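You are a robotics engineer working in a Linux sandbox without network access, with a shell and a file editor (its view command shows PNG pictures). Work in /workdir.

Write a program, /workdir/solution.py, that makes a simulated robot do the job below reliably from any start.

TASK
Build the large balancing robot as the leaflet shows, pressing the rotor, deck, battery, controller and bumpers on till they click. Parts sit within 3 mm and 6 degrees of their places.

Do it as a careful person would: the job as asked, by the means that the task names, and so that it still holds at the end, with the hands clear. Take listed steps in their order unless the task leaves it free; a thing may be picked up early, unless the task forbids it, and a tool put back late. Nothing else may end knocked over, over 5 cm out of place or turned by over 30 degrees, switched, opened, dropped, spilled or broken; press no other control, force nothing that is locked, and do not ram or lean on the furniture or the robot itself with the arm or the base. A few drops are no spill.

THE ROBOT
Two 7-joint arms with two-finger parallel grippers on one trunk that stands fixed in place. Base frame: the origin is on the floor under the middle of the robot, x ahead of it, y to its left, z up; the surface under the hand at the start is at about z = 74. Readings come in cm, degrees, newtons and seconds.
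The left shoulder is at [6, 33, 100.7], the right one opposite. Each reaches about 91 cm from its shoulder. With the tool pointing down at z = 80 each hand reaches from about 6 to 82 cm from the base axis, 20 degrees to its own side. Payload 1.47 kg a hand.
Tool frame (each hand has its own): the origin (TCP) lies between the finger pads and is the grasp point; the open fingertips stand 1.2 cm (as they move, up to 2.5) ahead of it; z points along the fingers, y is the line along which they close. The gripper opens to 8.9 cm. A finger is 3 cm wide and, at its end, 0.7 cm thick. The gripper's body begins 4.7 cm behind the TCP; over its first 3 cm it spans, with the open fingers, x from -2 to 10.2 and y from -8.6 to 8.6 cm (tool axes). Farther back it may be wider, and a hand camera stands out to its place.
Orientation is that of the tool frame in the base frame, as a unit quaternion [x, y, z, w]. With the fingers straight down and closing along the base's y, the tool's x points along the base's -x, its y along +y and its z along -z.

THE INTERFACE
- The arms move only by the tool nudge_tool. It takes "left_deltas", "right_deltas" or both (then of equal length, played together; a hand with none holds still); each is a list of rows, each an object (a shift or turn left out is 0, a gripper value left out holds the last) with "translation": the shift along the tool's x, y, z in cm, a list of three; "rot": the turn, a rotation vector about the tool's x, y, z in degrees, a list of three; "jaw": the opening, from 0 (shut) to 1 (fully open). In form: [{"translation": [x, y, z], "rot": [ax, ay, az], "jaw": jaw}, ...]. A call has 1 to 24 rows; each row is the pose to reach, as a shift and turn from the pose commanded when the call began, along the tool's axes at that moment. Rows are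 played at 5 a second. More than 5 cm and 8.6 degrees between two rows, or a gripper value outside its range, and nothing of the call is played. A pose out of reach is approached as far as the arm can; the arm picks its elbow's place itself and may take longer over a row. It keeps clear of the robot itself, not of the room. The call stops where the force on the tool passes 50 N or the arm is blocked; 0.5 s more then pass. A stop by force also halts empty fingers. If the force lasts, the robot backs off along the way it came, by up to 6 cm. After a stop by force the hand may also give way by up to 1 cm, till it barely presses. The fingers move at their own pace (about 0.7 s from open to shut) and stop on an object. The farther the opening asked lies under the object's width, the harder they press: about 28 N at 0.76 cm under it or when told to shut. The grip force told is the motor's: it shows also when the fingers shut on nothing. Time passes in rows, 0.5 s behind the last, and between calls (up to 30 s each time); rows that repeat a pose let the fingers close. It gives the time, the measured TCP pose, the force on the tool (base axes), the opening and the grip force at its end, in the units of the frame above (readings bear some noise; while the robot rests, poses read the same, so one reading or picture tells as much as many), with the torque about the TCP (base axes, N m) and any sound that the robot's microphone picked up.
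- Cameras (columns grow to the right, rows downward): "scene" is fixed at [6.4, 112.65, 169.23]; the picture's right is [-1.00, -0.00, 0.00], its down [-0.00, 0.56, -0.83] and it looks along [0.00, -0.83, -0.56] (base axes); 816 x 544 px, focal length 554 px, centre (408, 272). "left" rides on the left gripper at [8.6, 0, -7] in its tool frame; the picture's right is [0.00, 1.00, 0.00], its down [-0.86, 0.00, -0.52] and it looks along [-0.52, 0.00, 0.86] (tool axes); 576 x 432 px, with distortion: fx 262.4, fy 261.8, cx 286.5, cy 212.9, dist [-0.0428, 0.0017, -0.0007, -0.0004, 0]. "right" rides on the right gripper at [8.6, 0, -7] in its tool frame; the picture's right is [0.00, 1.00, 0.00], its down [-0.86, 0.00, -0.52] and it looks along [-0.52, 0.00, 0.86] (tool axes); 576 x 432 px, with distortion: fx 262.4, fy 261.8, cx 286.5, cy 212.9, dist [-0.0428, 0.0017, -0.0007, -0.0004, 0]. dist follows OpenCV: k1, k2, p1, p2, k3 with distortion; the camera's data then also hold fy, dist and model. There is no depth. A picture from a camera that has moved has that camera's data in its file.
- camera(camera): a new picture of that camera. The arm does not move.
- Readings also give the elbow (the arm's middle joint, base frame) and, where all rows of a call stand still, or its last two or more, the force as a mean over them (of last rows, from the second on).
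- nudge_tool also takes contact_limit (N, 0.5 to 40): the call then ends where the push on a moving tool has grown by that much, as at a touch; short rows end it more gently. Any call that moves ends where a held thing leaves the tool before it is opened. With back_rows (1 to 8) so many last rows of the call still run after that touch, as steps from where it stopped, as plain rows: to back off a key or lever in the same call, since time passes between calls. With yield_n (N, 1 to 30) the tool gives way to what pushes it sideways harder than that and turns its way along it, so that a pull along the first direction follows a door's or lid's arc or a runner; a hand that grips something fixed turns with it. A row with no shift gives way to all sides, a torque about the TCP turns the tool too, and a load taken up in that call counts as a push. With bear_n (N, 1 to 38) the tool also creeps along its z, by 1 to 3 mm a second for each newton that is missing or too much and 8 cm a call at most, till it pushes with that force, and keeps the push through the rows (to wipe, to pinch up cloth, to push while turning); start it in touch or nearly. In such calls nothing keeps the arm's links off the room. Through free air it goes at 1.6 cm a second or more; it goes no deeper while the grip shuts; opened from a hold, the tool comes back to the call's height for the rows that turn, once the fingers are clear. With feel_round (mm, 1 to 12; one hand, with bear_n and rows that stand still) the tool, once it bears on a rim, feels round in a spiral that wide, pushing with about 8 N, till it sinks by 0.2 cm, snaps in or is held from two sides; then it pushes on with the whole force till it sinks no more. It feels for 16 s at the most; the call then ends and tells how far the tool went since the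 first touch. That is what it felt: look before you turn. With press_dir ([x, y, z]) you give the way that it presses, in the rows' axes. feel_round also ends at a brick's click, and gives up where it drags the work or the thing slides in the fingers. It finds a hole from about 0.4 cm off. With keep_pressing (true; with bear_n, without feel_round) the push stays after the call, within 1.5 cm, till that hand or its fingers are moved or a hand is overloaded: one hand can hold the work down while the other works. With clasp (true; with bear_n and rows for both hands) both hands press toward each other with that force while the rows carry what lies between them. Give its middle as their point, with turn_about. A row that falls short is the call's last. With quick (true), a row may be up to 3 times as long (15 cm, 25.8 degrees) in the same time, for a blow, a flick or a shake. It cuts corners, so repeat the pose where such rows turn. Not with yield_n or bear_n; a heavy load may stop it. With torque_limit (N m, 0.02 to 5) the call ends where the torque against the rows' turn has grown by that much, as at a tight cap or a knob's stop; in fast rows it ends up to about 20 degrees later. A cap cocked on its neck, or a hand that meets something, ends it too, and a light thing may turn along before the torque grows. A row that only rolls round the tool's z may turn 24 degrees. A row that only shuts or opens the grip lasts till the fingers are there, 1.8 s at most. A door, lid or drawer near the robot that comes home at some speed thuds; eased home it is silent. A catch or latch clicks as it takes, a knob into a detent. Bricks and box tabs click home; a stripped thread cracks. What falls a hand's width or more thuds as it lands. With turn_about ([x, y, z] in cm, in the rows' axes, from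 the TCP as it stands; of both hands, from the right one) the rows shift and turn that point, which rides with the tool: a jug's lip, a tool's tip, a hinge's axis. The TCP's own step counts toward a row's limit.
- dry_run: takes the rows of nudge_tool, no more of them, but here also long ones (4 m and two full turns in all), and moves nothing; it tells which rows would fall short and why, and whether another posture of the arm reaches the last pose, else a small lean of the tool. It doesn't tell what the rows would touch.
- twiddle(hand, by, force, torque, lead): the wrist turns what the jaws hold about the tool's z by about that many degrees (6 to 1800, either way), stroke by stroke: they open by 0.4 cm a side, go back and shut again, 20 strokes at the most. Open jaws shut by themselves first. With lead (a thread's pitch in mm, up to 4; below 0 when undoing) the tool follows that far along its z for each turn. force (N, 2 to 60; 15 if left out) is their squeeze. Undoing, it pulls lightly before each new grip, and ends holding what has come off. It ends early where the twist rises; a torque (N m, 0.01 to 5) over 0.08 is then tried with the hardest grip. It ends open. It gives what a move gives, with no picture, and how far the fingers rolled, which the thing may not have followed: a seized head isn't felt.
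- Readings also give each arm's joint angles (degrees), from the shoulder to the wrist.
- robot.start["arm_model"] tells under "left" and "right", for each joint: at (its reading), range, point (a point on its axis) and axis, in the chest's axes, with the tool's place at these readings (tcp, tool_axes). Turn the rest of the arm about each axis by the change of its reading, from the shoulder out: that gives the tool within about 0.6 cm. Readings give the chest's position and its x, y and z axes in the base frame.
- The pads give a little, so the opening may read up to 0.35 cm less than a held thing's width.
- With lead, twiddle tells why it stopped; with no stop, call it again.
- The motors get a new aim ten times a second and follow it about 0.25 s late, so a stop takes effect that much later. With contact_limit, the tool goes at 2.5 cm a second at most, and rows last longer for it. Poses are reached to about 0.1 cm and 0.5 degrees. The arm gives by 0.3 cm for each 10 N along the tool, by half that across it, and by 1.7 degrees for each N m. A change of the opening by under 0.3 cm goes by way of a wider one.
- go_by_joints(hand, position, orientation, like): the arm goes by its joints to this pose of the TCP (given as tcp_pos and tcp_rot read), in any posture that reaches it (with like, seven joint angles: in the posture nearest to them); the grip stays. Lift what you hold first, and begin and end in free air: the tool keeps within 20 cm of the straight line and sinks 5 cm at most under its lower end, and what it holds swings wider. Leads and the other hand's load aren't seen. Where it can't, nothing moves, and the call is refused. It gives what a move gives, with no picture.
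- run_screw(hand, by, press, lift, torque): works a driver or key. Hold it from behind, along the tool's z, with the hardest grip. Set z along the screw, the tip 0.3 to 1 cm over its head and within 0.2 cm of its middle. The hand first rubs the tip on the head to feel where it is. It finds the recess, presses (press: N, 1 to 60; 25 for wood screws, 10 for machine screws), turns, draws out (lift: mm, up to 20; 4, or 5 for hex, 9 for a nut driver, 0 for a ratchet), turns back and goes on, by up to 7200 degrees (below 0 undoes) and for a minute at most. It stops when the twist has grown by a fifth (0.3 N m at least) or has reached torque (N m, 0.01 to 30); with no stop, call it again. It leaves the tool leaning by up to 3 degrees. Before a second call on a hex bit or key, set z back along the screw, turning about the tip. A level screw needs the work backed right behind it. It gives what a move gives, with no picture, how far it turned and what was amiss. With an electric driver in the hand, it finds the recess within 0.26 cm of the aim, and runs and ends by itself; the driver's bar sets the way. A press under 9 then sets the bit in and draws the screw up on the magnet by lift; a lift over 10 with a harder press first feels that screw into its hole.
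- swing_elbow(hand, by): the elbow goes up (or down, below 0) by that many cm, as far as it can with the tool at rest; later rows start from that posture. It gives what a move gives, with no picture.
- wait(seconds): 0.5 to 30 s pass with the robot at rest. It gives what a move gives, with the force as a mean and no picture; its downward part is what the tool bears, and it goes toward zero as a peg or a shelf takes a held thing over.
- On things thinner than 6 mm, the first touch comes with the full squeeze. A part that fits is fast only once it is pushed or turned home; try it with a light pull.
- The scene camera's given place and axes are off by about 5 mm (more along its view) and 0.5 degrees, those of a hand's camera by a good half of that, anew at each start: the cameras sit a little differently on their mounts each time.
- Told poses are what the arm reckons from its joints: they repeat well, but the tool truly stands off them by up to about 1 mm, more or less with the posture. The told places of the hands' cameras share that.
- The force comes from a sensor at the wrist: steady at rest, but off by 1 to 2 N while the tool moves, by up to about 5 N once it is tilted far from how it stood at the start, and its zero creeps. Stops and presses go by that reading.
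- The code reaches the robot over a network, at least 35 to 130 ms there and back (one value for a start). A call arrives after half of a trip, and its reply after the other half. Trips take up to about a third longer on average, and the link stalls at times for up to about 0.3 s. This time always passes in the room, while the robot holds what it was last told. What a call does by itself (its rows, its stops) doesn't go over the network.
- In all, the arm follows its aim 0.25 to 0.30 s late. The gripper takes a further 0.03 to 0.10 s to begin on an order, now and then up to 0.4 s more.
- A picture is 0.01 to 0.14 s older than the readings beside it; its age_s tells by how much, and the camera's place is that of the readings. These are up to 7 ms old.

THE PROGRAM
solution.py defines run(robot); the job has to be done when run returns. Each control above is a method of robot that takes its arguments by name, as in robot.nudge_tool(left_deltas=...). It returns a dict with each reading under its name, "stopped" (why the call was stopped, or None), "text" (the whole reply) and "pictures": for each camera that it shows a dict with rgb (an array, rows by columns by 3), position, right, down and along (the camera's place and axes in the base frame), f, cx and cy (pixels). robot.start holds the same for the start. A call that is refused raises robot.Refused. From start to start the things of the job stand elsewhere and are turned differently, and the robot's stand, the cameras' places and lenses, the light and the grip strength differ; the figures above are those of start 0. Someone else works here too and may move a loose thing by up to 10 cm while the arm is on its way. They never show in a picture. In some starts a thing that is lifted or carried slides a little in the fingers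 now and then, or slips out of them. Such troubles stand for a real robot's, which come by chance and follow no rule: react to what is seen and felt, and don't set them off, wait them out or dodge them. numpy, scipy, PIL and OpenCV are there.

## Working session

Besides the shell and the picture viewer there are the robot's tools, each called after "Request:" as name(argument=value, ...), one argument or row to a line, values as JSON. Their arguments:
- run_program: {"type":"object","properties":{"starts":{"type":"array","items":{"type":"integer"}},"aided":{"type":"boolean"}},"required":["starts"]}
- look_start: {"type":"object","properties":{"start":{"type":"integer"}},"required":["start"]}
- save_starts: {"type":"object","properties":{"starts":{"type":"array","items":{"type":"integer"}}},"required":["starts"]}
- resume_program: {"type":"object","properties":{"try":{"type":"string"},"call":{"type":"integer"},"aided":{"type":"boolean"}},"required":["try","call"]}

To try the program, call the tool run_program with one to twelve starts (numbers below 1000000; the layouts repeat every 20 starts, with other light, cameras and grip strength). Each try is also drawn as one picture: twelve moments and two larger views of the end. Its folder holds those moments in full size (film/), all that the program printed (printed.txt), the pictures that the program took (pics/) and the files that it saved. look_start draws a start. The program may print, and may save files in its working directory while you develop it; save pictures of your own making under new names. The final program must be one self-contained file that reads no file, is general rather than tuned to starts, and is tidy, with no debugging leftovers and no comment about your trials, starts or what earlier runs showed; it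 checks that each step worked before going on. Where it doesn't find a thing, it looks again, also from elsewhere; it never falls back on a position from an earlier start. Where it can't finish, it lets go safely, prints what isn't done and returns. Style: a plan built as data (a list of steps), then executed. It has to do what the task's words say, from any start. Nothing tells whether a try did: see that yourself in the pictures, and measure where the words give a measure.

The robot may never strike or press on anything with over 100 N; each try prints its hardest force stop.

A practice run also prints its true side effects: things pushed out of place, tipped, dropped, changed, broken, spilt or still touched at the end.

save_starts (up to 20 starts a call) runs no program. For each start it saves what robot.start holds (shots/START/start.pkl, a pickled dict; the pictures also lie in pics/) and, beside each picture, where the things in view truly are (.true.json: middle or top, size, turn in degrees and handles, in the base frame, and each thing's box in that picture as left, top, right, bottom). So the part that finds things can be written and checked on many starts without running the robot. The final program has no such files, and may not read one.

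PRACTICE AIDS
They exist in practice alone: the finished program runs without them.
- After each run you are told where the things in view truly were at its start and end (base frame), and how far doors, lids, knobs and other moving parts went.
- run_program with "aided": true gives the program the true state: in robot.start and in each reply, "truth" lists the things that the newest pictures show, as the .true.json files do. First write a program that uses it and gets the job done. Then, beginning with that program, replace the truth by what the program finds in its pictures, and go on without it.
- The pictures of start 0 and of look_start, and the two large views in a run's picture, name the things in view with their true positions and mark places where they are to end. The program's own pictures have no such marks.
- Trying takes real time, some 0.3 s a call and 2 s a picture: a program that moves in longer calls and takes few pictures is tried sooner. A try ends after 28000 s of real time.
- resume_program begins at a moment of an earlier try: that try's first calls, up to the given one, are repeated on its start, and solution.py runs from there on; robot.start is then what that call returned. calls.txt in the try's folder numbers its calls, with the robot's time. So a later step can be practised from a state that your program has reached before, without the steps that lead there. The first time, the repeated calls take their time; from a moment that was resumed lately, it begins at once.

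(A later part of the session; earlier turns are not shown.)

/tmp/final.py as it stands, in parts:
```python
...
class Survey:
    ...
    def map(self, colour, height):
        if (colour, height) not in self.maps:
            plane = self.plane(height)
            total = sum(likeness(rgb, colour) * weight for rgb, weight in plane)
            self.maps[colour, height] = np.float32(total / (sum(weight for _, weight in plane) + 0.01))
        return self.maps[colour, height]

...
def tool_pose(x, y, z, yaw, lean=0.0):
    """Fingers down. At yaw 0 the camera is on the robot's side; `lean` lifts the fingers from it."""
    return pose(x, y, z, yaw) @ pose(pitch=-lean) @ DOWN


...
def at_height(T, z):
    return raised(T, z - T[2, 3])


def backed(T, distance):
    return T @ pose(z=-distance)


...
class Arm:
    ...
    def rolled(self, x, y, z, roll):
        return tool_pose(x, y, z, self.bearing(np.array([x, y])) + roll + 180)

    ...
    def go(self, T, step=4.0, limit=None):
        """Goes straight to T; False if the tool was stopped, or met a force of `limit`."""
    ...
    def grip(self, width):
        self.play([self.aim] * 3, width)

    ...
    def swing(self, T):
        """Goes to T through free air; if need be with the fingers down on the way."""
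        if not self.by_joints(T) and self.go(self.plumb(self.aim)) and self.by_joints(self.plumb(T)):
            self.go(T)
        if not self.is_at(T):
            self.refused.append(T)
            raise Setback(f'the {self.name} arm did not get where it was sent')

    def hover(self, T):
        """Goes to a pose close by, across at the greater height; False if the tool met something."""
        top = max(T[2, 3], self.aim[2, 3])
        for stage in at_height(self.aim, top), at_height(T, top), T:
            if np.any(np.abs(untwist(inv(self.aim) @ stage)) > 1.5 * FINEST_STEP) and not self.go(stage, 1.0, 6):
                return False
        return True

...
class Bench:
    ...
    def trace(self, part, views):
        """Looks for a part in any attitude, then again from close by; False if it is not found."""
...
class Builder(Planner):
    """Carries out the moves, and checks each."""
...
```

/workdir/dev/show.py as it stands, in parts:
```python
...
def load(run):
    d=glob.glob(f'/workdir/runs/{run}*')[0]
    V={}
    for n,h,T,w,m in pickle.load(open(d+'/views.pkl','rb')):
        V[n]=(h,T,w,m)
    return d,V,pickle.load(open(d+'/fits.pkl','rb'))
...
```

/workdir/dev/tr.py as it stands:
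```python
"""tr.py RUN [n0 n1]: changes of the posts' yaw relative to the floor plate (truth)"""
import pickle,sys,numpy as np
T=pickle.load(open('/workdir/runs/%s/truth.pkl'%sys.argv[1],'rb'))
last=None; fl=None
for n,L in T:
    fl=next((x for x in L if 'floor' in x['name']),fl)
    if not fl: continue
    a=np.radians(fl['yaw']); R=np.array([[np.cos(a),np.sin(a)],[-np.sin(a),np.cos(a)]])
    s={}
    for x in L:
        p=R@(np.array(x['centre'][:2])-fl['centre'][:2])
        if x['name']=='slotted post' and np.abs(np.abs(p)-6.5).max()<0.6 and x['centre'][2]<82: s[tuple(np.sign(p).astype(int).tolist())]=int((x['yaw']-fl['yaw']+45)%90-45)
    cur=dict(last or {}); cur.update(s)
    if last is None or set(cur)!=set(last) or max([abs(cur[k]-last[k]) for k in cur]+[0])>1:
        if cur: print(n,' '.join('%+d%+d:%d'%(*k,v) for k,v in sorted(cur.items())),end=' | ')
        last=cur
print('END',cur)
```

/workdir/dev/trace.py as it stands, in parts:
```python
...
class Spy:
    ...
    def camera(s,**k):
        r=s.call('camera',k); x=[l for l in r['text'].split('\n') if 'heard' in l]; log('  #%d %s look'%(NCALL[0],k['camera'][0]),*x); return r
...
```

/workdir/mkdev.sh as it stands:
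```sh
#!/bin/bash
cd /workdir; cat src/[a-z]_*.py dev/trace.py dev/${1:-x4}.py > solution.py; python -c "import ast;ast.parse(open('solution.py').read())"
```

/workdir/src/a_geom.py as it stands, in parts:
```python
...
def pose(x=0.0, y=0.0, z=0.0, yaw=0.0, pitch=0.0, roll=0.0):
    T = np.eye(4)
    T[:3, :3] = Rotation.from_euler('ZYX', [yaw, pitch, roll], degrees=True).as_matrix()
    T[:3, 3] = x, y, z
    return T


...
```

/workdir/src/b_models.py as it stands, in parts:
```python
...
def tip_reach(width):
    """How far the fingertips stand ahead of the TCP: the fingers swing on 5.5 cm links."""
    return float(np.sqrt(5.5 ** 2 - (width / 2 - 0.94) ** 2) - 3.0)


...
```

View /workdir/runs/027_start31/film.png

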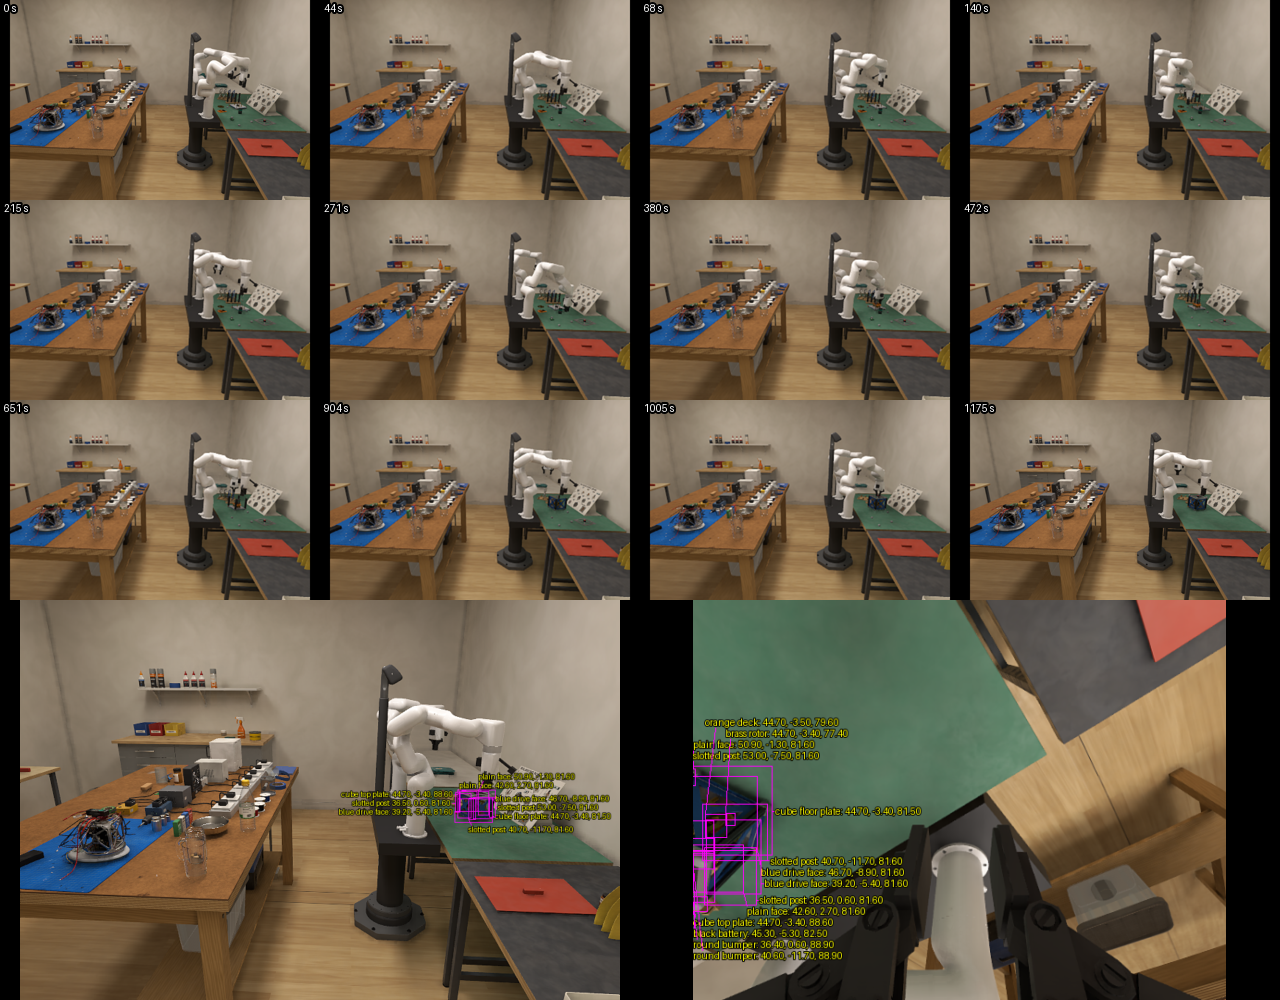

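```bash
cd /workdir; cat > dev/tr2.py <<'EOF'
"""tr2.py RUN n0 n1: trace lines with the truth of posts and faces in the floor frame"""
import pickle,sys,re,numpy as np
T=dict(pickle.load(open('/workdir/runs/%s/truth.pkl'%sys.argv[1],'rb'))); n0,n1=map(int,sys.argv[2:4]); fl=None; on=False
for l in open('/workdir/runs/%s/trace.txt'%sys.argv[1]):
    m=re.match(r'\s+#(\d+)',l)
    if m:
        n=int(m[1]); on=n0<=n<=n1
        fl=next((x for x in T.get(n,[]) if 'floor' in x['name']),fl)
    if on: print(l.rstrip()[:150])
    if m and on and n in T and 'look' in l:
        a=np.radians(fl['yaw']); R=np.array([[np.cos(a),np.sin(a)],[-np.sin(a),np.cos(a)]]); o=[]
        for x in T[n]:
            p=R@(np.array(x['centre'][:2])-fl['centre'][:2])
            if ('post' in x['name'] or 'face' in x['name']) and np.abs(p).max()<8: o.append('%s(%.1f %.1f %.1f) %d'%(x['name'].split()[-1][0],*p,x['centre'][2],(x['yaw']-fl['yaw']+45)%90-45))
        print('        TRUE',fl['centre'][:2],fl['yaw'],*o)
EOF
python dev/tr2.py 027_start30 214 282
```

```text
  #214 l look
        TRUE [44.2, 16.9] -81.0 p(-6.5 6.5 81.6) -1 p(-6.5 -6.5 81.6) -1 p(6.6 6.4 81.6) 0 p(6.4 -6.6 81.6) -1 f(5.8 -0.0 99.6) 0
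     fit floor x9 v1 share 0.83 (44.15 16.90 73.84 | -81.31 -0.03 0.03) moved [ 0.03  0.   -0.16  0.03 -0.03  0.06]
  #215 r look
        TRUE [44.2, 16.9] -81.0 p(-6.5 6.5 81.6) -1 p(-6.5 -6.5 81.6) -1 p(6.6 6.4 81.6) 0 p(6.4 -6.6 81.6) -1 f(5.8 -0.0 99.6) 0
     fit floor x9 v1 share 0.83 (44.21 16.95 73.91 | -81.30 0.02 0.15) moved [-0.03  0.06  0.07  0.12  0.04  0.  ]
     hold True 1.0s shares [0.88 0.88]  vs gripped [-0.05  0.03  0.11  0.07  0.18  0.02] foot [-0.02  0.02  0.11]
  #216 l t=449 n=7 [ 0.04 -0.    5.36] {'lim': 6} -> [45.21, 10.55, 100.76] F [-0.1, 0.0, -2.4] w 0.28
  #217 l look
        TRUE [44.2, 16.9] -81.0 p(-6.5 6.5 81.6) -1 p(-6.5 -6.5 81.6) -1 p(6.6 6.4 81.6) 0 p(6.4 -6.6 81.6) -1 f(5.8 -0.0 94.3) 0
     fit floor x9 v1 share 0.85 (44.14 16.89 73.83 | -81.38 -0.01 -0.02) moved [ 0.01 -0.02 -0.17 -0.02 -0.01 -0.07]
  #218 r look
        TRUE [44.2, 16.9] -81.0 p(-6.5 6.5 81.6) -1 p(-6.5 -6.5 81.6) -1 p(6.6 6.4 81.6) 0 p(6.4 -6.6 81.6) -1 f(5.8 -0.0 94.3) 0
     fit floor x9 v1 share 0.83 (44.21 16.91 73.94 | -81.35 0.03 0.10) moved [-0.01  0.08  0.11  0.13  0.03  0.02]
     hold True 2.1s shares [0.87 0.87]  vs gripped [-0.04  0.04  0.14  0.08  0.1  -0.01] foot [-0.01  0.02  0.14]
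  #219 l t=453 n=1 [-0.01  0.05  0.  ] -> [45.14, 10.45, 100.68] F [-0.3, 0.2, -2.2] w 0.28
  #220 l t=456 n=13 [-0.   -0.    1.19] {'lim': 4} -> [45.19, 10.49, 99.52] F [-0.3, 0.2, -2.0] w 0.28
  #221 l t=461 n=23 [-0.01 -0.02 10.8 ] {'lim': 6} -> [45.21, 10.47, 88.73] F [-0.2, 0.1, -2.3] w 0.28
  #222 l t=464 n=13 [-0.  -0.   1.2] {'lim': 4} -> [45.18, 10.45, 88.07] F [-0.1, 0.3, -2.1] w 0.28 CONTACT row 10
  #223 l t=465 n=3 [0. 0. 0.] jaw 1.1 -> [45.19, 10.45, 88.08] F [0.0, 0.3, -0.1] w 1.07
  #224 l t=467 n=4 [-0.   -0.   -5.84] -> [45.17, 10.5, 93.89] F [-0.2, 0.1, -0.3] w 1.07
  #225 l look
        TRUE [44.2, 16.9] -81.0 p(-6.5 6.5 81.6) -1 p(-6.5 -6.5 81.6) -1 p(6.6 6.4 81.6) -1 p(6.4 -6.6 81.6) -3 f(5.9 -0.0 81.6) 0
     fit floor x10 v1 share 0.79 (44.15 16.91 73.80 | -81.45 0.05 -0.07) moved [-0.02  0.01 -0.2  -0.07  0.05 -0.08]
  #226 r look
        TRUE [44.2, 16.9] -81.0 p(-6.5 6.5 81.6) -1 p(-6.5 -6.5 81.6) -1 p(6.6 6.4 81.6) -1 p(6.4 -6.6 81.6) -3 f(5.9 -0.0 81.6) 0
     fit floor x10 v1 share 0.89 (44.23 16.87 73.88 | -81.28 -0.20 0.07) moved [ 0.05  0.08  0.09  0.14 -0.26  0.18]
     fit drive face x1 v2 share 0.76 (45.17 10.57 75.36 | -171.50 0.05 -0.40) moved [-0.07 -0.08 -0.01 -0.34  0.12 -0.04]
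== MOVE drive face left from (45.75 49.14 75.13 | -100.26 -0.00 0.04) grip (-0.00 0.00 12.54 | 180.00 0.00 180.00) w 0.3 seat (0.00 6.50 1.58 | 0.00 0
  #227 r t=471 joints -> [32.01, -52.04, 106.08] [-35 -31  -1 130   0  81   1] Fz 0.8 w 8.88
  #228 l t=473 joints -> [45.67, 49.18, 93.05] [-24  -5   2 129   0  56  57] Fz -0.1 w 1.07
  #229 l t=474 n=3 [0. 0. 0.] jaw 1.1 -> [45.72, 49.14, 93.05] F [-0.3, 0.0, -0.1] w 1.07
  #230 l t=475 n=1 [ 0.   -0.    0.35] {'lim': 6} -> [45.73, 49.16, 92.69] F [-0.2, 0.2, -0.1] w 1.07
  #231 l look
        TRUE [44.2, 16.9] -81.0 p(-6.5 6.5 81.6) -1 p(-6.5 -6.5 81.6) -1 p(6.6 6.4 81.6) -1 p(6.4 -6.6 81.6) -3 f(5.9 -0.0 81.6) 0
     fit face rack x1 v1 share 0.86 (42.91 49.66 73.92 | -100.18 0.00 0.04) moved [-0.01 -0.09 -0.01 -0.    0.    0.08]
     fit drive face x1 v1 share 0.63 (45.74 49.15 75.10 | -100.60 0.01 1.24) moved [ 0.01  0.08 -0.01  1.2   0.   -0.43]
  #232 l t=477 n=3 [ 0.01 -0.34  1.53] {'lim': 6} -> [45.4, 49.23, 91.15] F [0.0, 0.2, -0.4] w 1.07
  #233 l t=478 n=4 [-0.    0.    2.89] {'lim': 5} -> [45.4, 49.22, 88.26] F [-0.2, 0.2, -0.2] w 1.07
  #234 l t=480 n=5 [0.  0.  0.6] {'lim': 4} -> [45.49, 49.23, 87.67] F [-0.3, 0.3, -0.2] w 1.07
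  #235 l t=482 n=3 [0. 0. 0.] jaw 0.0 -> [45.5, 49.22, 87.68] F [-0.2, 0.3, -0.2] w 0.28
  #236 l t=484 n=7 [ 0.    0.07 -3.04] {'lim': 15} -> [45.5, 49.23, 90.73] F [-0.2, 0.2, -2.5] w 0.28
  #237 l t=485 n=5 [  0.04   0.36 -15.39] -> [45.45, 49.21, 106.02] F [0.0, 0.3, -2.8] w 0.28
  #238 l t=487 joints -> [50.58, 17.87, 106.1] [ 17  -2   2 104   0  78 117] Fz -2.4 w 0.28
  #239 r t=488 n=3 [0. 0. 0.] jaw 8.9 -> [32.03, -52.01, 106.06] F [0.1, 0.0, 0.7] w 8.88
  #240 r t=492 joints -> [34.04, 11.88, 101.22] [  46   -5   18  124  -32   42 -115] Fz 0.9 w 8.88
  #241 l look
        TRUE [44.2, 16.9] -81.0 p(-6.5 6.5 81.6) -1 p(-6.5 -6.5 81.6) -1 p(6.6 6.4 81.6) -1 p(6.4 -6.6 81.6) -3 f(0.1 5.8 99.7) -1 f(5.9 -0.0 81.6) 0
     fit floor x10 v1 share 0.77 (44.22 16.95 73.86 | -81.18 0.05 0.03) moved [-0.03  0.08 -0.14  0.03  0.05  0.27]
  #242 r look
        TRUE [44.2, 16.9] -81.0 p(-6.5 6.5 81.6) -1 p(-6.5 -6.5 81.6) -1 p(6.6 6.4 81.6) -1 p(6.4 -6.6 81.6) -3 f(0.1 5.8 99.7) -1 f(5.9 -0.0 81.6) 0
     fit floor x10 v1 share 0.88 (44.26 16.97 73.89 | -81.19 -0.04 0.10) moved [-0.01  0.04  0.02  0.07 -0.1  -0.01]
     hold True 1.9s shares [0.87 0.87]  vs gripped [ 0.05  0.04  0.03  0.   -0.1   0.  ] foot [0.03 0.03 0.03]
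  #243 l t=498 n=7 [0.01 0.03 5.41] {'lim': 6} -> [50.63, 17.91, 100.65] F [-0.1, 0.1, -2.4] w 0.28
  #244 l look
        TRUE [44.2, 16.9] -81.0 p(-6.5 6.5 81.6) -1 p(-6.5 -6.5 81.6) -1 p(6.6 6.4 81.6) -1 p(6.4 -6.6 81.6) -3 f(0.1 5.9 94.2) 0 f(5.9 -0.0 81.6) 0
     fit floor x10 v1 share 0.78 (44.18 16.93 73.78 | -81.22 0.07 0.04) moved [ 0.01 -0.04 -0.22  0.04  0.07 -0.03]
  #245 r look
        TRUE [44.2, 16.9] -81.0 p(-6.5 6.5 81.6) -1 p(-6.5 -6.5 81.6) -1 p(6.6 6.4 81.6) -1 p(6.4 -6.6 81.6) -3 f(0.1 5.9 94.2) 0 f(5.9 -0.0 81.6) 0
     fit floor x10 v1 share 0.88 (44.29 16.93 73.90 | -81.19 -0.04 0.10) moved [ 0.02  0.11  0.11  0.06 -0.11  0.02]
     hold True 1.5s shares [0.88 0.88]  vs gripped [ 0.04  0.04  0.11 -0.03 -0.16 -0.01] foot [0.01 0.05 0.11]
  #246 l t=502 n=1 [-0.03 -0.07  0.  ] -> [50.54, 17.86, 100.69] F [-0.2, 0.4, -2.2] w 0.28
  #247 l t=505 n=14 [-0.01 -0.    1.2 ] {'lim': 4} -> [50.52, 17.87, 99.48] F [-0.1, 0.3, -2.3] w 0.28
  #248 l t=510 n=23 [-0.05 -0.01 10.8 ] {'lim': 6} -> [50.56, 17.84, 88.65] F [-0.4, 0.2, -2.4] w 0.28
  #249 l t=513 n=13 [-0.01 -0.    1.2 ] {'lim': 4} -> [50.58, 17.86, 88.1] F [-0.3, 0.2, -1.7] w 0.28 CONTACT row 10
  #250 l t=514 n=3 [0. 0. 0.] jaw 1.1 -> [50.59, 17.86, 88.1] F [-0.2, 0.0, -0.2] w 1.07
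  #251 l t=516 n=4 [-0.    0.   -5.85] -> [50.51, 17.87, 93.95] F [-0.2, 0.3, -0.2] w 1.07
  #252 l look
        TRUE [44.2, 16.9] -81.0 p(-6.5 6.5 81.6) -1 p(-6.5 -6.5 81.6) -1 p(6.6 6.4 81.6) -1 p(6.4 -6.6 81.7) -3 f(0.1 5.8 81.6) 0 f(5.9 -0.0 81.6) 0
     fit floor x11 v1 share 0.68 (44.17 16.93 73.80 | -81.26 0.11 0.14) moved [ 0.01 -0.   -0.2   0.14  0.11 -0.04]
  #253 r look
        TRUE [44.2, 16.9] -81.0 p(-6.5 6.5 81.6) -1 p(-6.5 -6.5 81.6) -1 p(6.6 6.4 81.6) -1 p(6.4 -6.6 81.7) -3 f(0.1 5.8 81.6) 0 f(5.9 -0.0 81.6) 0
     fit floor x11 v1 share 0.84 (44.31 16.94 73.87 | -81.17 -0.04 0.10) moved [ 0.01  0.14  0.07 -0.04 -0.15  0.09]
     fit drive face x1 v2 share 0.80 (50.34 17.82 75.41 | -80.86 0.03 -1.06) moved [ 0.05 -0.27  0.01 -1.2  -0.09  0.39]
== MOVE plain face left from (34.64 51.15 75.11 | -100.18 0.00 0.04) grip (-0.00 0.00 10.94 | 180.00 0.00 180.00) w 0.3 seat (0.00 -6.50 1.58 | 180.00
  #254 r t=522 joints -> [31.97, -52.0, 105.99] [-35 -31  -1 130   0  80   0] Fz 0.8 w 8.88
  #255 l t=524 joints -> [34.57, 51.15, 92.96] [-62 -26  28 146  14  59  36] Fz -0.1 w 1.07
  #256 l t=525 n=3 [0. 0. 0.] jaw 1.1 -> [34.63, 51.13, 92.99] F [-0.1, 0.1, -0.3] w 1.07
  #257 l t=526 n=1 [-0.   -0.    0.37] {'lim': 6} -> [34.63, 51.11, 92.7] F [-0.1, 0.2, -0.1] w 1.07
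  #258 l look
        TRUE [44.2, 16.9] -81.0 p(-6.5 6.5 81.6) -1 p(-6.5 -6.5 81.6) -1 p(6.6 6.4 81.6) -1 p(6.4 -6.6 81.7) -3 f(0.1 5.8 81.6) 0 f(5.9 -0.0 81.6) 0
     fit face rack x1 v1 share 0.93 (42.90 49.64 73.89 | -100.29 0.01 0.04) moved [ 0.02 -0.   -0.02 -0.01  0.   -0.11]
     fit plain face x1 v1 share 0.85 (34.66 51.14 75.09 | -100.46 0.01 -0.03) moved [ 0.    0.03 -0.   -0.07 -0.   -0.17]
  #259 l t=528 n=3 [-0.01  0.05  1.52] {'lim': 6} -> [34.63, 51.12, 91.17] F [0.0, 0.2, -0.1] w 1.07
  #260 l t=530 n=6 [ 0.   -0.    4.49] {'lim': 5} -> [34.7, 51.08, 86.69] F [0.0, 0.3, -0.3] w 1.07
  #261 l t=532 n=5 [-0.   0.   0.6] {'lim': 4} -> [34.69, 51.07, 86.07] F [0.0, 0.2, -0.2] w 1.07
  #262 l t=533 n=3 [0. 0. 0.] jaw 0.0 -> [34.68, 51.07, 86.07] F [-0.1, 0.4, -0.1] w 0.28
  #263 l t=535 n=7 [ 0.   -0.   -3.04] {'lim': 15} -> [34.69, 51.13, 89.12] F [-0.1, 0.2, -0.9] w 0.28
  #264 l t=536 n=5 [ -0.     0.01 -15.42] -> [34.69, 51.07, 104.5] F [0.2, 0.3, -1.1] w 0.25
  #265 l t=539 joints -> [37.76, 15.98, 104.56] [ 28 -23   0 127   0  76 -53] Fz -1.0 w 0.25
  #266 r t=540 n=3 [0. 0. 0.] jaw 8.9 -> [32.01, -51.97, 106.0] F [0.2, 0.3, 1.0] w 8.88
  #267 r t=544 joints -> [22.53, 7.22, 101.27] [  58  -24   16  142  -24   41 -120] Fz 0.6 w 8.88
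  #268 l look
        TRUE [44.2, 16.9] -81.0 p(-6.5 6.5 81.6) -1 p(-6.5 -6.5 81.6) -1 p(6.6 6.4 81.6) -1 p(6.4 -6.6 81.7) -3 f(-0.0 -6.5 99.7) 0 f(0.1 5.8 81.6) 0 f(5.9 -0.0 81.6) 0
     fit floor x11 v1 share 0.79 (44.16 16.95 73.72 | -81.27 0.01 -0.01) moved [-0.03 -0.01 -0.28 -0.01  0.01 -0.02]
  #269 r look
        TRUE [44.2, 16.9] -81.0 p(-6.5 6.5 81.6) -1 p(-6.5 -6.5 81.6) -1 p(6.6 6.4 81.6) -1 p(6.4 -6.6 81.7) -3 f(-0.0 -6.5 99.7) 0 f(0.1 5.8 81.6) 0 f(5.9 -0.0 81.6) 0
     fit floor x11 v1 share 0.86 (44.23 17.05 73.89 | -81.17 -0.11 -0.01) moved [-0.09  0.08  0.17  0.01 -0.12  0.11]
     hold True 2.0s shares [0.88 0.88]  vs gripped [-0.03  0.02  0.16 -0.01 -0.03 -0.03] foot [-0.04  0.03  0.16]
  #270 l t=550 n=7 [ 0.   -0.02  5.44] {'lim': 6} -> [37.79, 16.0, 99.03] F [0.2, 0.1, -0.9] w 0.25
  #271 l look
        TRUE [44.2, 16.9] -81.0 p(-6.5 6.5 81.6) -1 p(-6.5 -6.5 81.6) -1 p(6.6 6.4 81.6) -1 p(6.4 -6.6 81.7) -3 f(-0.0 -6.5 94.2) 0 f(0.1 5.8 81.6) 0 f(5.9 -0.0 81.6) 0
     fit floor x11 v1 share 0.79 (44.18 16.95 73.72 | -81.30 0.02 -0.06) moved [ 0.01  0.01 -0.28 -0.06  0.02 -0.03]
  #272 r look
        TRUE [44.2, 16.9] -81.0 p(-6.5 6.5 81.6) -1 p(-6.5 -6.5 81.6) -1 p(6.6 6.4 81.6) -1 p(6.4 -6.6 81.7) -3 f(-0.0 -6.5 94.2) 0 f(0.1 5.8 81.6) 0 f(5.9 -0.0 81.6) 0
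     fit floor x11 v1 share 0.85 (44.29 17.02 73.94 | -81.17 -0.13 -0.07) moved [-0.05  0.12  0.23 -0.   -0.15  0.13]
     hold True 2.0s shares [0.83 0.83]  vs gripped [-0.03  0.02  0.15 -0.01  0.02 -0.02] foot [-0.02  0.03  0.15]
  #273 l t=555 n=1 [ 0.03  0.   -0.  ] -> [37.79, 15.99, 99.03] F [-0.1, 0.2, -0.9] w 0.25
  #274 l t=558 n=14 [0.   0.   1.21] {'lim': 4} -> [37.76, 16.0, 97.88] F [0.1, 0.3, -0.9] w 0.25
  #275 l t=564 n=23 [ 0.04  0.   10.8 ] {'lim': 6} -> [37.78, 15.98, 87.05] F [0.1, 0.1, -0.9] w 0.25
  #276 l t=566 n=13 [0.  0.  1.2] {'lim': 4} -> [37.8, 15.96, 86.47] F [0.1, 0.3, -0.2] w 0.25 CONTACT row 9
  #277 l t=567 n=3 [0. 0. 0.] jaw 1.1 -> [37.81, 15.96, 86.48] F [0.0, 0.2, -0.4] w 1.07
  #278 l t=569 n=5 [ 0.   0.  -7.4] -> [37.81, 15.96, 93.9] F [0.2, 0.3, -0.2] w 1.07
  #279 l look
        TRUE [44.2, 16.9] -81.0 p(-6.5 6.5 81.6) -1 p(-6.5 -6.5 81.6) 0 p(6.6 6.4 81.6) -1 p(6.4 -6.6 81.7) -5 f(-0.0 -6.5 81.6) 0 f(0.1 5.8 81.6) 0 f(5.9 -0.0 81.6) 0
     fit floor x12 v1 share 0.73 (44.17 16.97 73.72 | -81.32 0.05 -0.04) moved [-0.02 -0.   -0.28 -0.04  0.05 -0.02]
  #280 r look
        TRUE [44.2, 16.9] -81.0 p(-6.5 6.5 81.6) -1 p(-6.5 -6.5 81.6) 0 p(6.6 6.4 81.6) -1 p(6.4 -6.6 81.7) -5 f(-0.0 -6.5 81.6) 0 f(0.1 5.8 81.6) 0 f(5.9 -0.0 81.6) 0
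     fit floor x12 v1 share 0.79 (44.31 17.02 73.91 | -81.16 -0.15 -0.12) moved [-0.03  0.15  0.2  -0.08 -0.2   0.16]
     fit plain face x1 v2 share 0.60 (37.68 15.82 75.39 | 97.10 0.56 -0.25) moved [-0.15  0.09  0.09 -0.28  0.61 -1.58]
== MOVE plain face left from (40.15 50.14 75.09 | -100.29 0.01 0.04) grip (-0.00 0.00 10.94 | 180.00 0.00 180.00) w 0.3 seat (-6.50 0.00 1.58 | -90.00
  #281 r t=574 joints -> [31.97, -52.02, 106.0] [-35 -31  -1 130   0  81   1] Fz 1.0 w 8.88
  #282 l t=577 joints -> [40.13, 50.17, 93.06] [-30 -14   4 138   1  56  52] Fz -0.3 w 1.07
```

```bash
cd /workdir; for r in runs/019* runs/020* runs/021* runs/027*; do echo -n "${r#runs/} "; python dev/tr.py ${r#runs/} | sed -E 's/.*\| ([0-9]+ [^|]*\| [0-9]+ [^|]*\| [0-9]+ [^|]*\| END.*)/\1/' | sed -E 's/-1-1/A/g; s/-1\+1/B/g; s/\+1-1/C/g; s/\+1\+1/D/g; s/\(-1, -1\)/A/; s/\(-1, 1\)/B/; s/\(1, -1\)/C/; s/\(1, 1\)/D/'; done; python dev/tr2.py 027_start32 305 320
```

```text
019_start0 98 C:-1 | 209 C:-1 D:0 | END {C: -1, D: 0}
019_start2 END {}
019_start6 191 A:0 B:1 C:-5 D:2 | 192 A:0 B:-5 C:-5 D:6 | 247 A:0 B:-2 C:-5 D:6 | END {B: -2, A: 0, D: 6, C: -5}
020_start21 225 A:0 B:0 D:1 | 246 A:0 B:0 C:0 D:1 | 321 A:0 B:2 C:-1 D:2 | END {D: 2, B: 2, A: -1, C: 0}
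020_start35 224 C:-1 D:0 | 247 B:0 C:-1 D:0 | 268 A:0 B:0 C:-1 D:0 | END {C: -2, D: 0, B: -1, A: -1}
020_start39 200 A:0 B:0 | 222 A:0 B:0 D:0 | 246 A:0 B:0 C:0 D:0 | END {B: 1, A: 0, D: 0, C: 0}
021_start44 446 A:0 B:0 C:6 D:-6 | 470 A:0 B:0 C:6 D:-4 | 550 A:0 B:0 C:3 D:-4 | END {A: -1, D: -4, B: -1, C: 3}
021_start47 246 A:-1 C:0 | 267 A:-1 C:0 D:-1 | 348 A:-1 B:0 C:0 D:-1 | END {C: 0, A: -1, D: -2, B: -1}
021_start49 455 A:0 B:-1 C:0 D:0 | 583 A:0 B:-2 C:2 D:0 | 642 A:-1 B:0 C:2 D:0 | END {A: -1, B: 0, C: 2, D: 0}
027_start28 210 A:0 B:1 D:0 | 231 A:0 B:1 C:0 D:0 | 307 A:-2 B:1 C:-1 D:0 | END {A: -2, B: 1, D: 0, C: 0}
027_start30 197 A:-1 B:-1 C:-1 D:0 | 222 A:-1 B:-1 C:-3 D:-1 | 276 A:0 B:-1 C:-5 D:-1 | END {C: -4, D: -1, A: -1, B: -1}
027_start31 274 A:0 C:0 D:0 | 296 A:0 B:0 C:0 D:0 | 456 A:2 B:-1 C:0 D:0 | END {A: 2, C: 0, D: 0, B: -1}
027_start32 221 A:-1 B:0 C:0 | 242 A:-1 B:0 C:0 D:-1 | 318 A:-1 B:0 C:-4 D:-2 | END {A: -2, B: 0, C: -4, D: -2}
027_start34 160 C:-1 D:0 | 188 B:0 C:-1 D:0 | 211 A:0 B:0 C:-1 D:0 | END {C: 0, D: 0, B: 0, A: 1}
027_start37 201 A:0 B:0 C:0 D:1 | 228 A:0 B:0 C:2 D:1 | 307 A:0 B:2 C:1 D:0 | END {D: 0, B: 2, C: 1, A: 0}
  #305 l t=625 n=6 [-0.   0.   0.6] {'lim': 4} -> [50.05, 37.36, 86.09] F [0.5, 0.1, 0.0] w 1.08
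  #306 l t=627 n=3 [0. 0. 0.] jaw 0.0 -> [50.05, 37.31, 86.1] F [0.5, 0.4, 0.5] w 0.24
  #307 l t=629 n=7 [-0.    0.   -3.01] {'lim': 15} -> [50.09, 37.3, 89.14] F [0.3, 0.1, -0.8] w 0.24
  #308 l t=630 n=5 [  0.03  -0.01 -15.37] -> [50.07, 37.31, 104.44] F [0.5, 0.1, -0.7] w 0.24
  #309 l t=633 joints -> [49.93, 3.76, 104.51] [29 10  5 92 -1 78 -8] Fz -0.5 w 0.24
  #310 r t=634 n=3 [0. 0. 0.] jaw 8.9 -> [32.01, -52.02, 105.96] F [-0.2, -0.2, 0.0] w 8.89
  #311 r t=638 joints -> [41.15, -11.34, 101.23] [ 14 -31  10 147  36  42 121] Fz 0.0 w 8.89
  #312 l look
        TRUE [54.3, 8.5] -42.0 p(6.5 -6.6 81.6) 0 p(6.5 6.5 81.6) -2 p(-6.5 6.6 81.6) 0 p(-6.6 -6.4 81.6) -1 f(0.0 -6.4 99.6) 0 f(0.1 5.9 81.6) 0 f(5.8 -0.0 81.6) 0
     fit floor x11 v1 share 0.71 (54.30 8.72 73.89 | -42.20 0.01 0.06) moved [-0.08  0.05 -0.11  0.06  0.01  0.12]
  #313 r look
        TRUE [54.3, 8.5] -42.0 p(6.5 -6.6 81.6) 0 p(6.5 6.5 81.6) -2 p(-6.5 6.6 81.6) 0 p(-6.6 -6.4 81.6) -1 f(0.0 -6.4 99.6) 0 f(0.1 5.9 81.6) 0 f(5.8 -0.0 81.6) 0
     fit floor x11 v1 share 0.82 (54.35 8.58 73.88 | -42.37 -0.02 0.05) moved [ 0.13 -0.06 -0.   -0.01 -0.03 -0.17]
     hold True 1.2s shares [0.85 0.85]  vs gripped [-0.01  0.04  0.08 -0.01  0.12  0.04] foot [0.02 0.04 0.08]
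  #314 l t=643 n=7 [-0.04 -0.07  5.37] {'lim': 6} -> [49.94, 3.94, 99.1] F [0.3, 0.5, -0.7] w 0.24
  #315 l look
        TRUE [54.3, 8.5] -42.0 p(6.5 -6.6 81.6) 0 p(6.5 6.5 81.6) -2 p(-6.5 6.6 81.6) 0 p(-6.6 -6.4 81.6) -1 f(-0.1 -6.4 94.2) 0 f(0.1 5.9 81.6) 0 f(5.8 -0.0 81.6) 0
     fit floor x11 v1 share 0.72 (54.30 8.70 73.93 | -42.34 -0.05 0.03) moved [ 0.01 -0.02 -0.07  0.03 -0.05 -0.14]
  #316 r look
        TRUE [54.3, 8.5] -42.0 p(6.5 -6.6 81.6) 0 p(6.5 6.5 81.6) -2 p(-6.5 6.6 81.6) 0 p(-6.6 -6.4 81.6) -1 f(-0.1 -6.4 94.2) 0 f(0.1 5.9 81.6) 0 f(5.8 -0.0 81.6) 0
     fit floor x11 v1 share 0.81 (54.36 8.54 73.97 | -42.39 -0.08 0.03) moved [ 0.15 -0.07  0.04 -0.   -0.03 -0.06]
     hold True 1.5s shares [0.88 0.88]  vs gripped [ 0.02  0.04  0.06 -0.    0.2   0.03] foot [0.06 0.04 0.06]
  #317 l t=650 n=13 [ 0.01 -0.    1.18] {'lim': 4} -> [49.92, 3.87, 97.88] F [0.4, 0.1, -0.4] w 0.24
  #318 l t=656 n=23 [ 0.06 -0.   10.8 ] {'lim': 6} -> [49.92, 3.91, 87.12] F [-0.5, -1.1, -0.8] w 0.24
  #319 l t=658 n=13 [ 0.01 -0.    1.2 ] {'lim': 4} -> [49.95, 3.82, 86.51] F [0.4, -0.3, 0.7] w 0.24 CONTACT row 10
  #320 l t=660 n=3 [0. 0. 0.] jaw 1.0 -> [49.95, 3.93, 86.51] F [0.3, 0.1, 0.2] w 0.99
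```

```bash
cd /workdir/dev; cat t15.py; cat rv.py 2>/dev/null | head -40; cat show.py; ls
```

```text
from show import *
from data import KIND
for run in sys.argv[1:]:
    d,V,F=load(run); TR=dict(pickle.load(open(d+'/truth.pkl','rb')))
    for ns,th,sc,s in F:
        if th[0][0]!='floor' or len(th)<9 or len(th)>13 or len(ns)!=1: continue
        n=ns[0]; v=view_of(d,V,n); th,sc=mk(th),mk(sc); fl=th[0]
        row=[]
        for p in [t for t in th if t.kind=='post']:
            tr=replace(p); sh=fit([tr],[v],[t for t in th+sc if t is not p]+[tr],(0.04,0.04,0.05,0.1,0.1,10),(3,2,2),pose(*p.middle()))
            L=[x for x in TR.get(n,[]) if KIND.get(x['name'])=='post' and np.linalg.norm(x['centre']-p.middle())<1]
            ty=wrap(L[0]['yaw']-yaw_of(fl.pose),90) if L else np.nan
            row.append('%5.1f/%5.1f (%.2f %3d)'%(wrap(yaw_of(tr.pose)-yaw_of(fl.pose),90),ty,sh,len(Edges(v,tr,[t for t in th+sc if t is not p]))))
        print(n,V[n][0][0],len(th),' | '.join(row))
# usage: show.py run cols size N[:kind] ...   overlays of the logged fits on picture N
from dv import *
def load(run):
    d=glob.glob(f'/workdir/runs/{run}*')[0]
    V={}
    for n,h,T,w,m in pickle.load(open(d+'/views.pkl','rb')):
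        V[n]=(h,T,w,m)
    return d,V,pickle.load(open(d+'/fits.pkl','rb'))
def view_of(d,V,n,mount=None):
    h,T,w,m=V[n]; f=sorted(glob.glob(f'{d}/pics/*_{h}.png'),key=lambda p:int(os.path.basename(p).split('_')[0])); idx=[k for k in sorted(V) if V[k][0]==h].index(n)
    v=View(pic(f[idx+1][:-4]),T[:3,3],m if mount is None else mount,hand_mask(round(w,1))); v.table=table_of(d); v.n=n; return v
@functools.cache
def table_of(d):
    t=pickle.load(open(d+'/scene.pkl','rb'))['table']
    return footprint(GRID[t] if t.dtype==bool else t)
mk=lambda L:[Thing(k,SHAPES[k.replace('lost ','')],T) for k,T in L]
if __name__=='__main__':
    d,V,F=load(sys.argv[1]); cols,size=int(sys.argv[2]),int(sys.argv[3]); ims=[]
    for a in sys.argv[4:]:
        n,_,kind=a.partition(':'); n=int(n); v=view_of(d,V,n)
        fs=[f for f in F if n in f[0] and (not kind or f[1][0][0].startswith(kind.rstrip('+')))]
        if not fs: ims.append(cv2.resize(np.clip(v.image*1.2,0,255).astype(np.uint8)[::-1,::-1],None,fx=size/576,fy=size/576)); continue
        _,th,sc,s=fs[-1]; th,sc=mk(th),mk(sc)
        im=np.ascontiguousarray(overlay(v,th,th+sc,size=size,wire=kind.endswith('+')))
        cv2.putText(im,'%d %s %.2f'%(n,th[0].kind,s),(3,12),0,0.45,(255,255,255)); ims.append(im)
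    sheet(ims,cols)
base.pkl
camlib.py
crop.py
d0.log
d1.log
data.py
dr.py
drops.py
drops0.pkl
drops1.pkl
dv.py
e1.py
ed.py
hv.py
hv2.py
inject.py
inject2.py
mock.py
mont.py
ortho.py
pfit.py
res0.pkl
res1.pkl
res2.pkl
res3.pkl
res4.pkl
res5.pkl
show.py
sl.py
sm.py
t1.py
t10.py
t11.py
t12.py
t13.py
t14.py
t15.py
t16.py
t17.py
t18.py
t19.py
t2.py
t20.py
t21.py
t22.py
t23.py
t24.py
t25.py
t26.py
t27.py
t3.py
t4.py
t5.py
t6.py
t7.py
t8.py
t9.py
tr.py
tr2.py
trace.py
x1.py
x2.py
x3.py
x4.py
x5.py
x6.py
x7.py
x8.py
xlib.py
```

```bash
cd /workdir/dev; sed -i '1a wrap=lambda a,p=360.:(a+p/2)%p-p/2' t15.py; python t15.py 027_start30 027_start32 2>&1 | cut -c1-140 | awk 'NR%2==0' | tail -32
```

```text
214 l 9   2.1/ -0.7 (0.97  86) |  -8.9/ -0.7 (0.94  89) |   0.2/  0.3 (0.97  13) |   1.2/ -0.7 (0.97  40)
217 l 9   1.4/ -0.6 (0.97 174) |  -7.1/ -0.6 (0.95  89) |  -0.2/  0.4 (0.98  27) |   1.0/ -0.6 (0.99  62)
225 l 10   0.8/ -0.5 (0.95 162) |  -6.4/ -0.5 (0.97 170) |  -0.3/ -0.5 (0.97  57) |  -3.3/ -2.5 (0.95  92)
241 l 10  -1.7/ -0.8 (0.77  24) |   0.7/ -0.8 (0.97  88) |   1.6/ -0.8 (0.99 112) |  -3.5/ -2.8 (0.71  95)
244 l 10  -0.5/ -0.8 (0.74  25) |   0.6/ -0.8 (0.97 176) |   1.9/ -0.8 (0.99 144) |  -2.6/ -2.8 (0.67  94)
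252 l 11  -1.1/ -0.7 (0.74  59) |  -0.1/ -0.7 (0.98 168) |   1.7/ -0.7 (0.58 169) |  -4.5/ -2.7 (0.58 180)
268 l 11  -3.1/ -0.7 (0.94  94) |   0.1/ -0.7 (1.00  36) |   1.0/ -0.7 (0.90  66) |  -2.1/ -2.7 (0.82  28)
271 l 11  -2.0/ -0.7 (0.93  87) |   0.9/ -0.7 (1.00  53) |   1.4/ -0.7 (0.84 127) |  -2.1/ -2.7 (0.87  29)
279 l 12  -0.4/ -0.7 (0.94 143) |   0.2/  0.3 (0.88 102) |  -1.3/ -0.7 (0.84 190) |  -3.0/ -4.7 (0.71  49)
295 l 12  -2.3/ -0.7 (0.95  30) |   1.6/  0.3 (0.90  44) |  -0.8/ -0.7 (0.71 108) |  -4.1/ -4.7 (0.54  97)
298 l 12  -2.1/ -0.8 (0.94  27) |   1.5/  0.2 (1.00 131) |   0.1/ -0.8 (0.72 206) |  -3.9/ -4.8 (0.54 189)
306 l 13  -1.4/ -0.8 (0.93  49) |  -0.2/ -0.8 (0.96 101) |   0.4/ -0.8 (0.74 199) |  -3.7/ -4.8 (0.53 186)
320 l 13   0.0/ -0.9 (0.00   0) |   1.8/ -0.9 (0.76  53) |   0.0/ -0.9 (0.00   0) |  -6.7/ -4.9 (0.89  80)
245 l 9  -0.7/  0.4 (0.97 172) |  -0.1/ -0.6 (0.93 160) |   0.1/  0.4 (0.99 165) |   3.0/ -0.6 (0.99  40)
260 r 9   2.0/  0.5 (0.92 160) |   2.0/ -0.5 (0.96  88) |   6.8/  0.5 (0.94  78) |  -2.8/ -0.5 (0.98 177)
263 r 9   2.1/  0.5 (0.93 160) |   2.0/ -0.5 (0.95  88) |   6.5/  0.5 (0.96  75) |  -2.8/ -0.5 (0.98 177)
271 r 10   2.2/  0.6 (0.92 160) |   1.3/ -0.4 (0.91  89) |   0.1/  0.6 (0.96  83) |  -2.6/ -0.4 (0.98 177)
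287 r 10   3.8/  0.7 (0.99  88) |   0.4/ -0.3 (0.97  69) |  -0.4/  0.7 (0.95  81) |  -0.5/ -0.3 (0.92 156)
290 r 10   4.0/  0.7 (0.98  87) |   1.1/ -0.3 (0.99  62) |  -0.5/  0.7 (0.96  81) |  -0.6/ -0.3 (0.93 156)
297 r 11   3.9/  0.7 (0.96  88) |  -2.1/ -1.3 (0.81  70) |  -0.6/  0.7 (0.95  81) |  -0.7/ -0.3 (0.92 156)
313 r 11   1.1/  0.4 (0.97 111) |  -1.9/ -1.6 (0.94  98) |   5.8/  0.4 (0.98  52) |   2.7/ -0.6 (0.98  81)
316 r 11   0.9/  0.4 (0.99 115) |  -1.4/ -1.6 (0.98  22) |   6.4/  0.4 (0.96  37) |   3.1/ -0.6 (0.99  75)
323 r 12  -2.7/ -3.6 (0.98 197) |  -1.5/ -1.6 (0.81  47) |   4.6/  0.4 (0.84  33) |  -0.9/ -0.6 (0.98  83)
339 r 12  -3.2/ -3.6 (0.98  90) |   0.7/ -1.6 (0.98  21) |  -6.9/  0.4 (0.94  86) |  -8.1/ -0.6 (0.97  58)
342 r 12  -3.1/ -3.6 (0.98  90) |   0.0/ -1.6 (0.00   2) |  -6.8/  0.4 (0.94  79) |  -7.5/ -0.6 (0.98  58)
349 r 13  -3.3/ -3.6 (0.98  90) |  -0.3/ -1.6 (0.96  27) |  -0.8/  0.4 (0.94  86) |  -1.0/ -1.6 (0.96  44)
365 r 13  -2.0/ -3.5 (0.52 108) |  -3.8/ -1.5 (0.56 155) |   0.4/  0.5 (0.56 152) |  -0.6/ -1.5 (0.87 101)
```

```bash
cd /workdir; cat > dev/x9.py <<'EOF'

def run(robot):
    rb=Spy(robot); b=Builder(rb); right,arm=b.arms
    right.swing(right.rolled(32,-52,106,0))
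    def true():
        r=rb.camera(camera='left')
        return min((x for x in r['truth'] if x['name']=='slotted post'),key=lambda x:x['centre'][0])
    P=pose(43.0,18.3,75.4)
    def tool(dx,z,yaw=0): return P@pose(yaw=yaw)@backed(tool_pose(dx,0,z,180),tip_reach(1.6))
    arm.swing(at_height(tool(0,0),95)); arm.grip(2.6); arm.go(tool(0,14))
    def turn(a):
        t=true(); y=(t['yaw']+45)%90-45
        arm.hover(tool(0,14,y)); arm.go(tool(0,10,y),1,5); arm.grip(0); w=arm.width; arm.go(tool(0,10,a)); arm.grip(2.6); arm.go(tool(0,14,a))
        t=true(); return (t['yaw']+45)%90-45,w
    for mode in ('hard','soft','stroke','stroke2'):
        for a in (5,-5,9,-9):
            y0,w0=turn(a)
            arm.hover(tool(-1.83,14)); ok=arm.go(tool(-1.83,10.9),1,5)
            arm.grip(0 if mode=='hard' else 1.3 if mode=='stroke2' else 1.42); w=arm.width; gf=LAST[0]['left_grip_force']; F=LAST[0]['left_ft_force']
            if mode.startswith('stroke'): arm.go(tool(-1.83,9.9),0.2,25)
            w1=arm.width; F1=LAST[0]['left_ft_force']; z=arm.pose[2,3]-tool(0,10.9)[2,3]
            arm.grip(2.6); arm.go(tool(-1.83,14))
            t=true(); print(mode,a,'before',y0,'after',(t['yaw']+45)%90-45,t['centre'],'w',w0,w,w1,'grip',gf,'F',F,F1,'dz %.2f'%z,ok)
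EOF
./mkdev.sh x9
```

```text
(no output)
```

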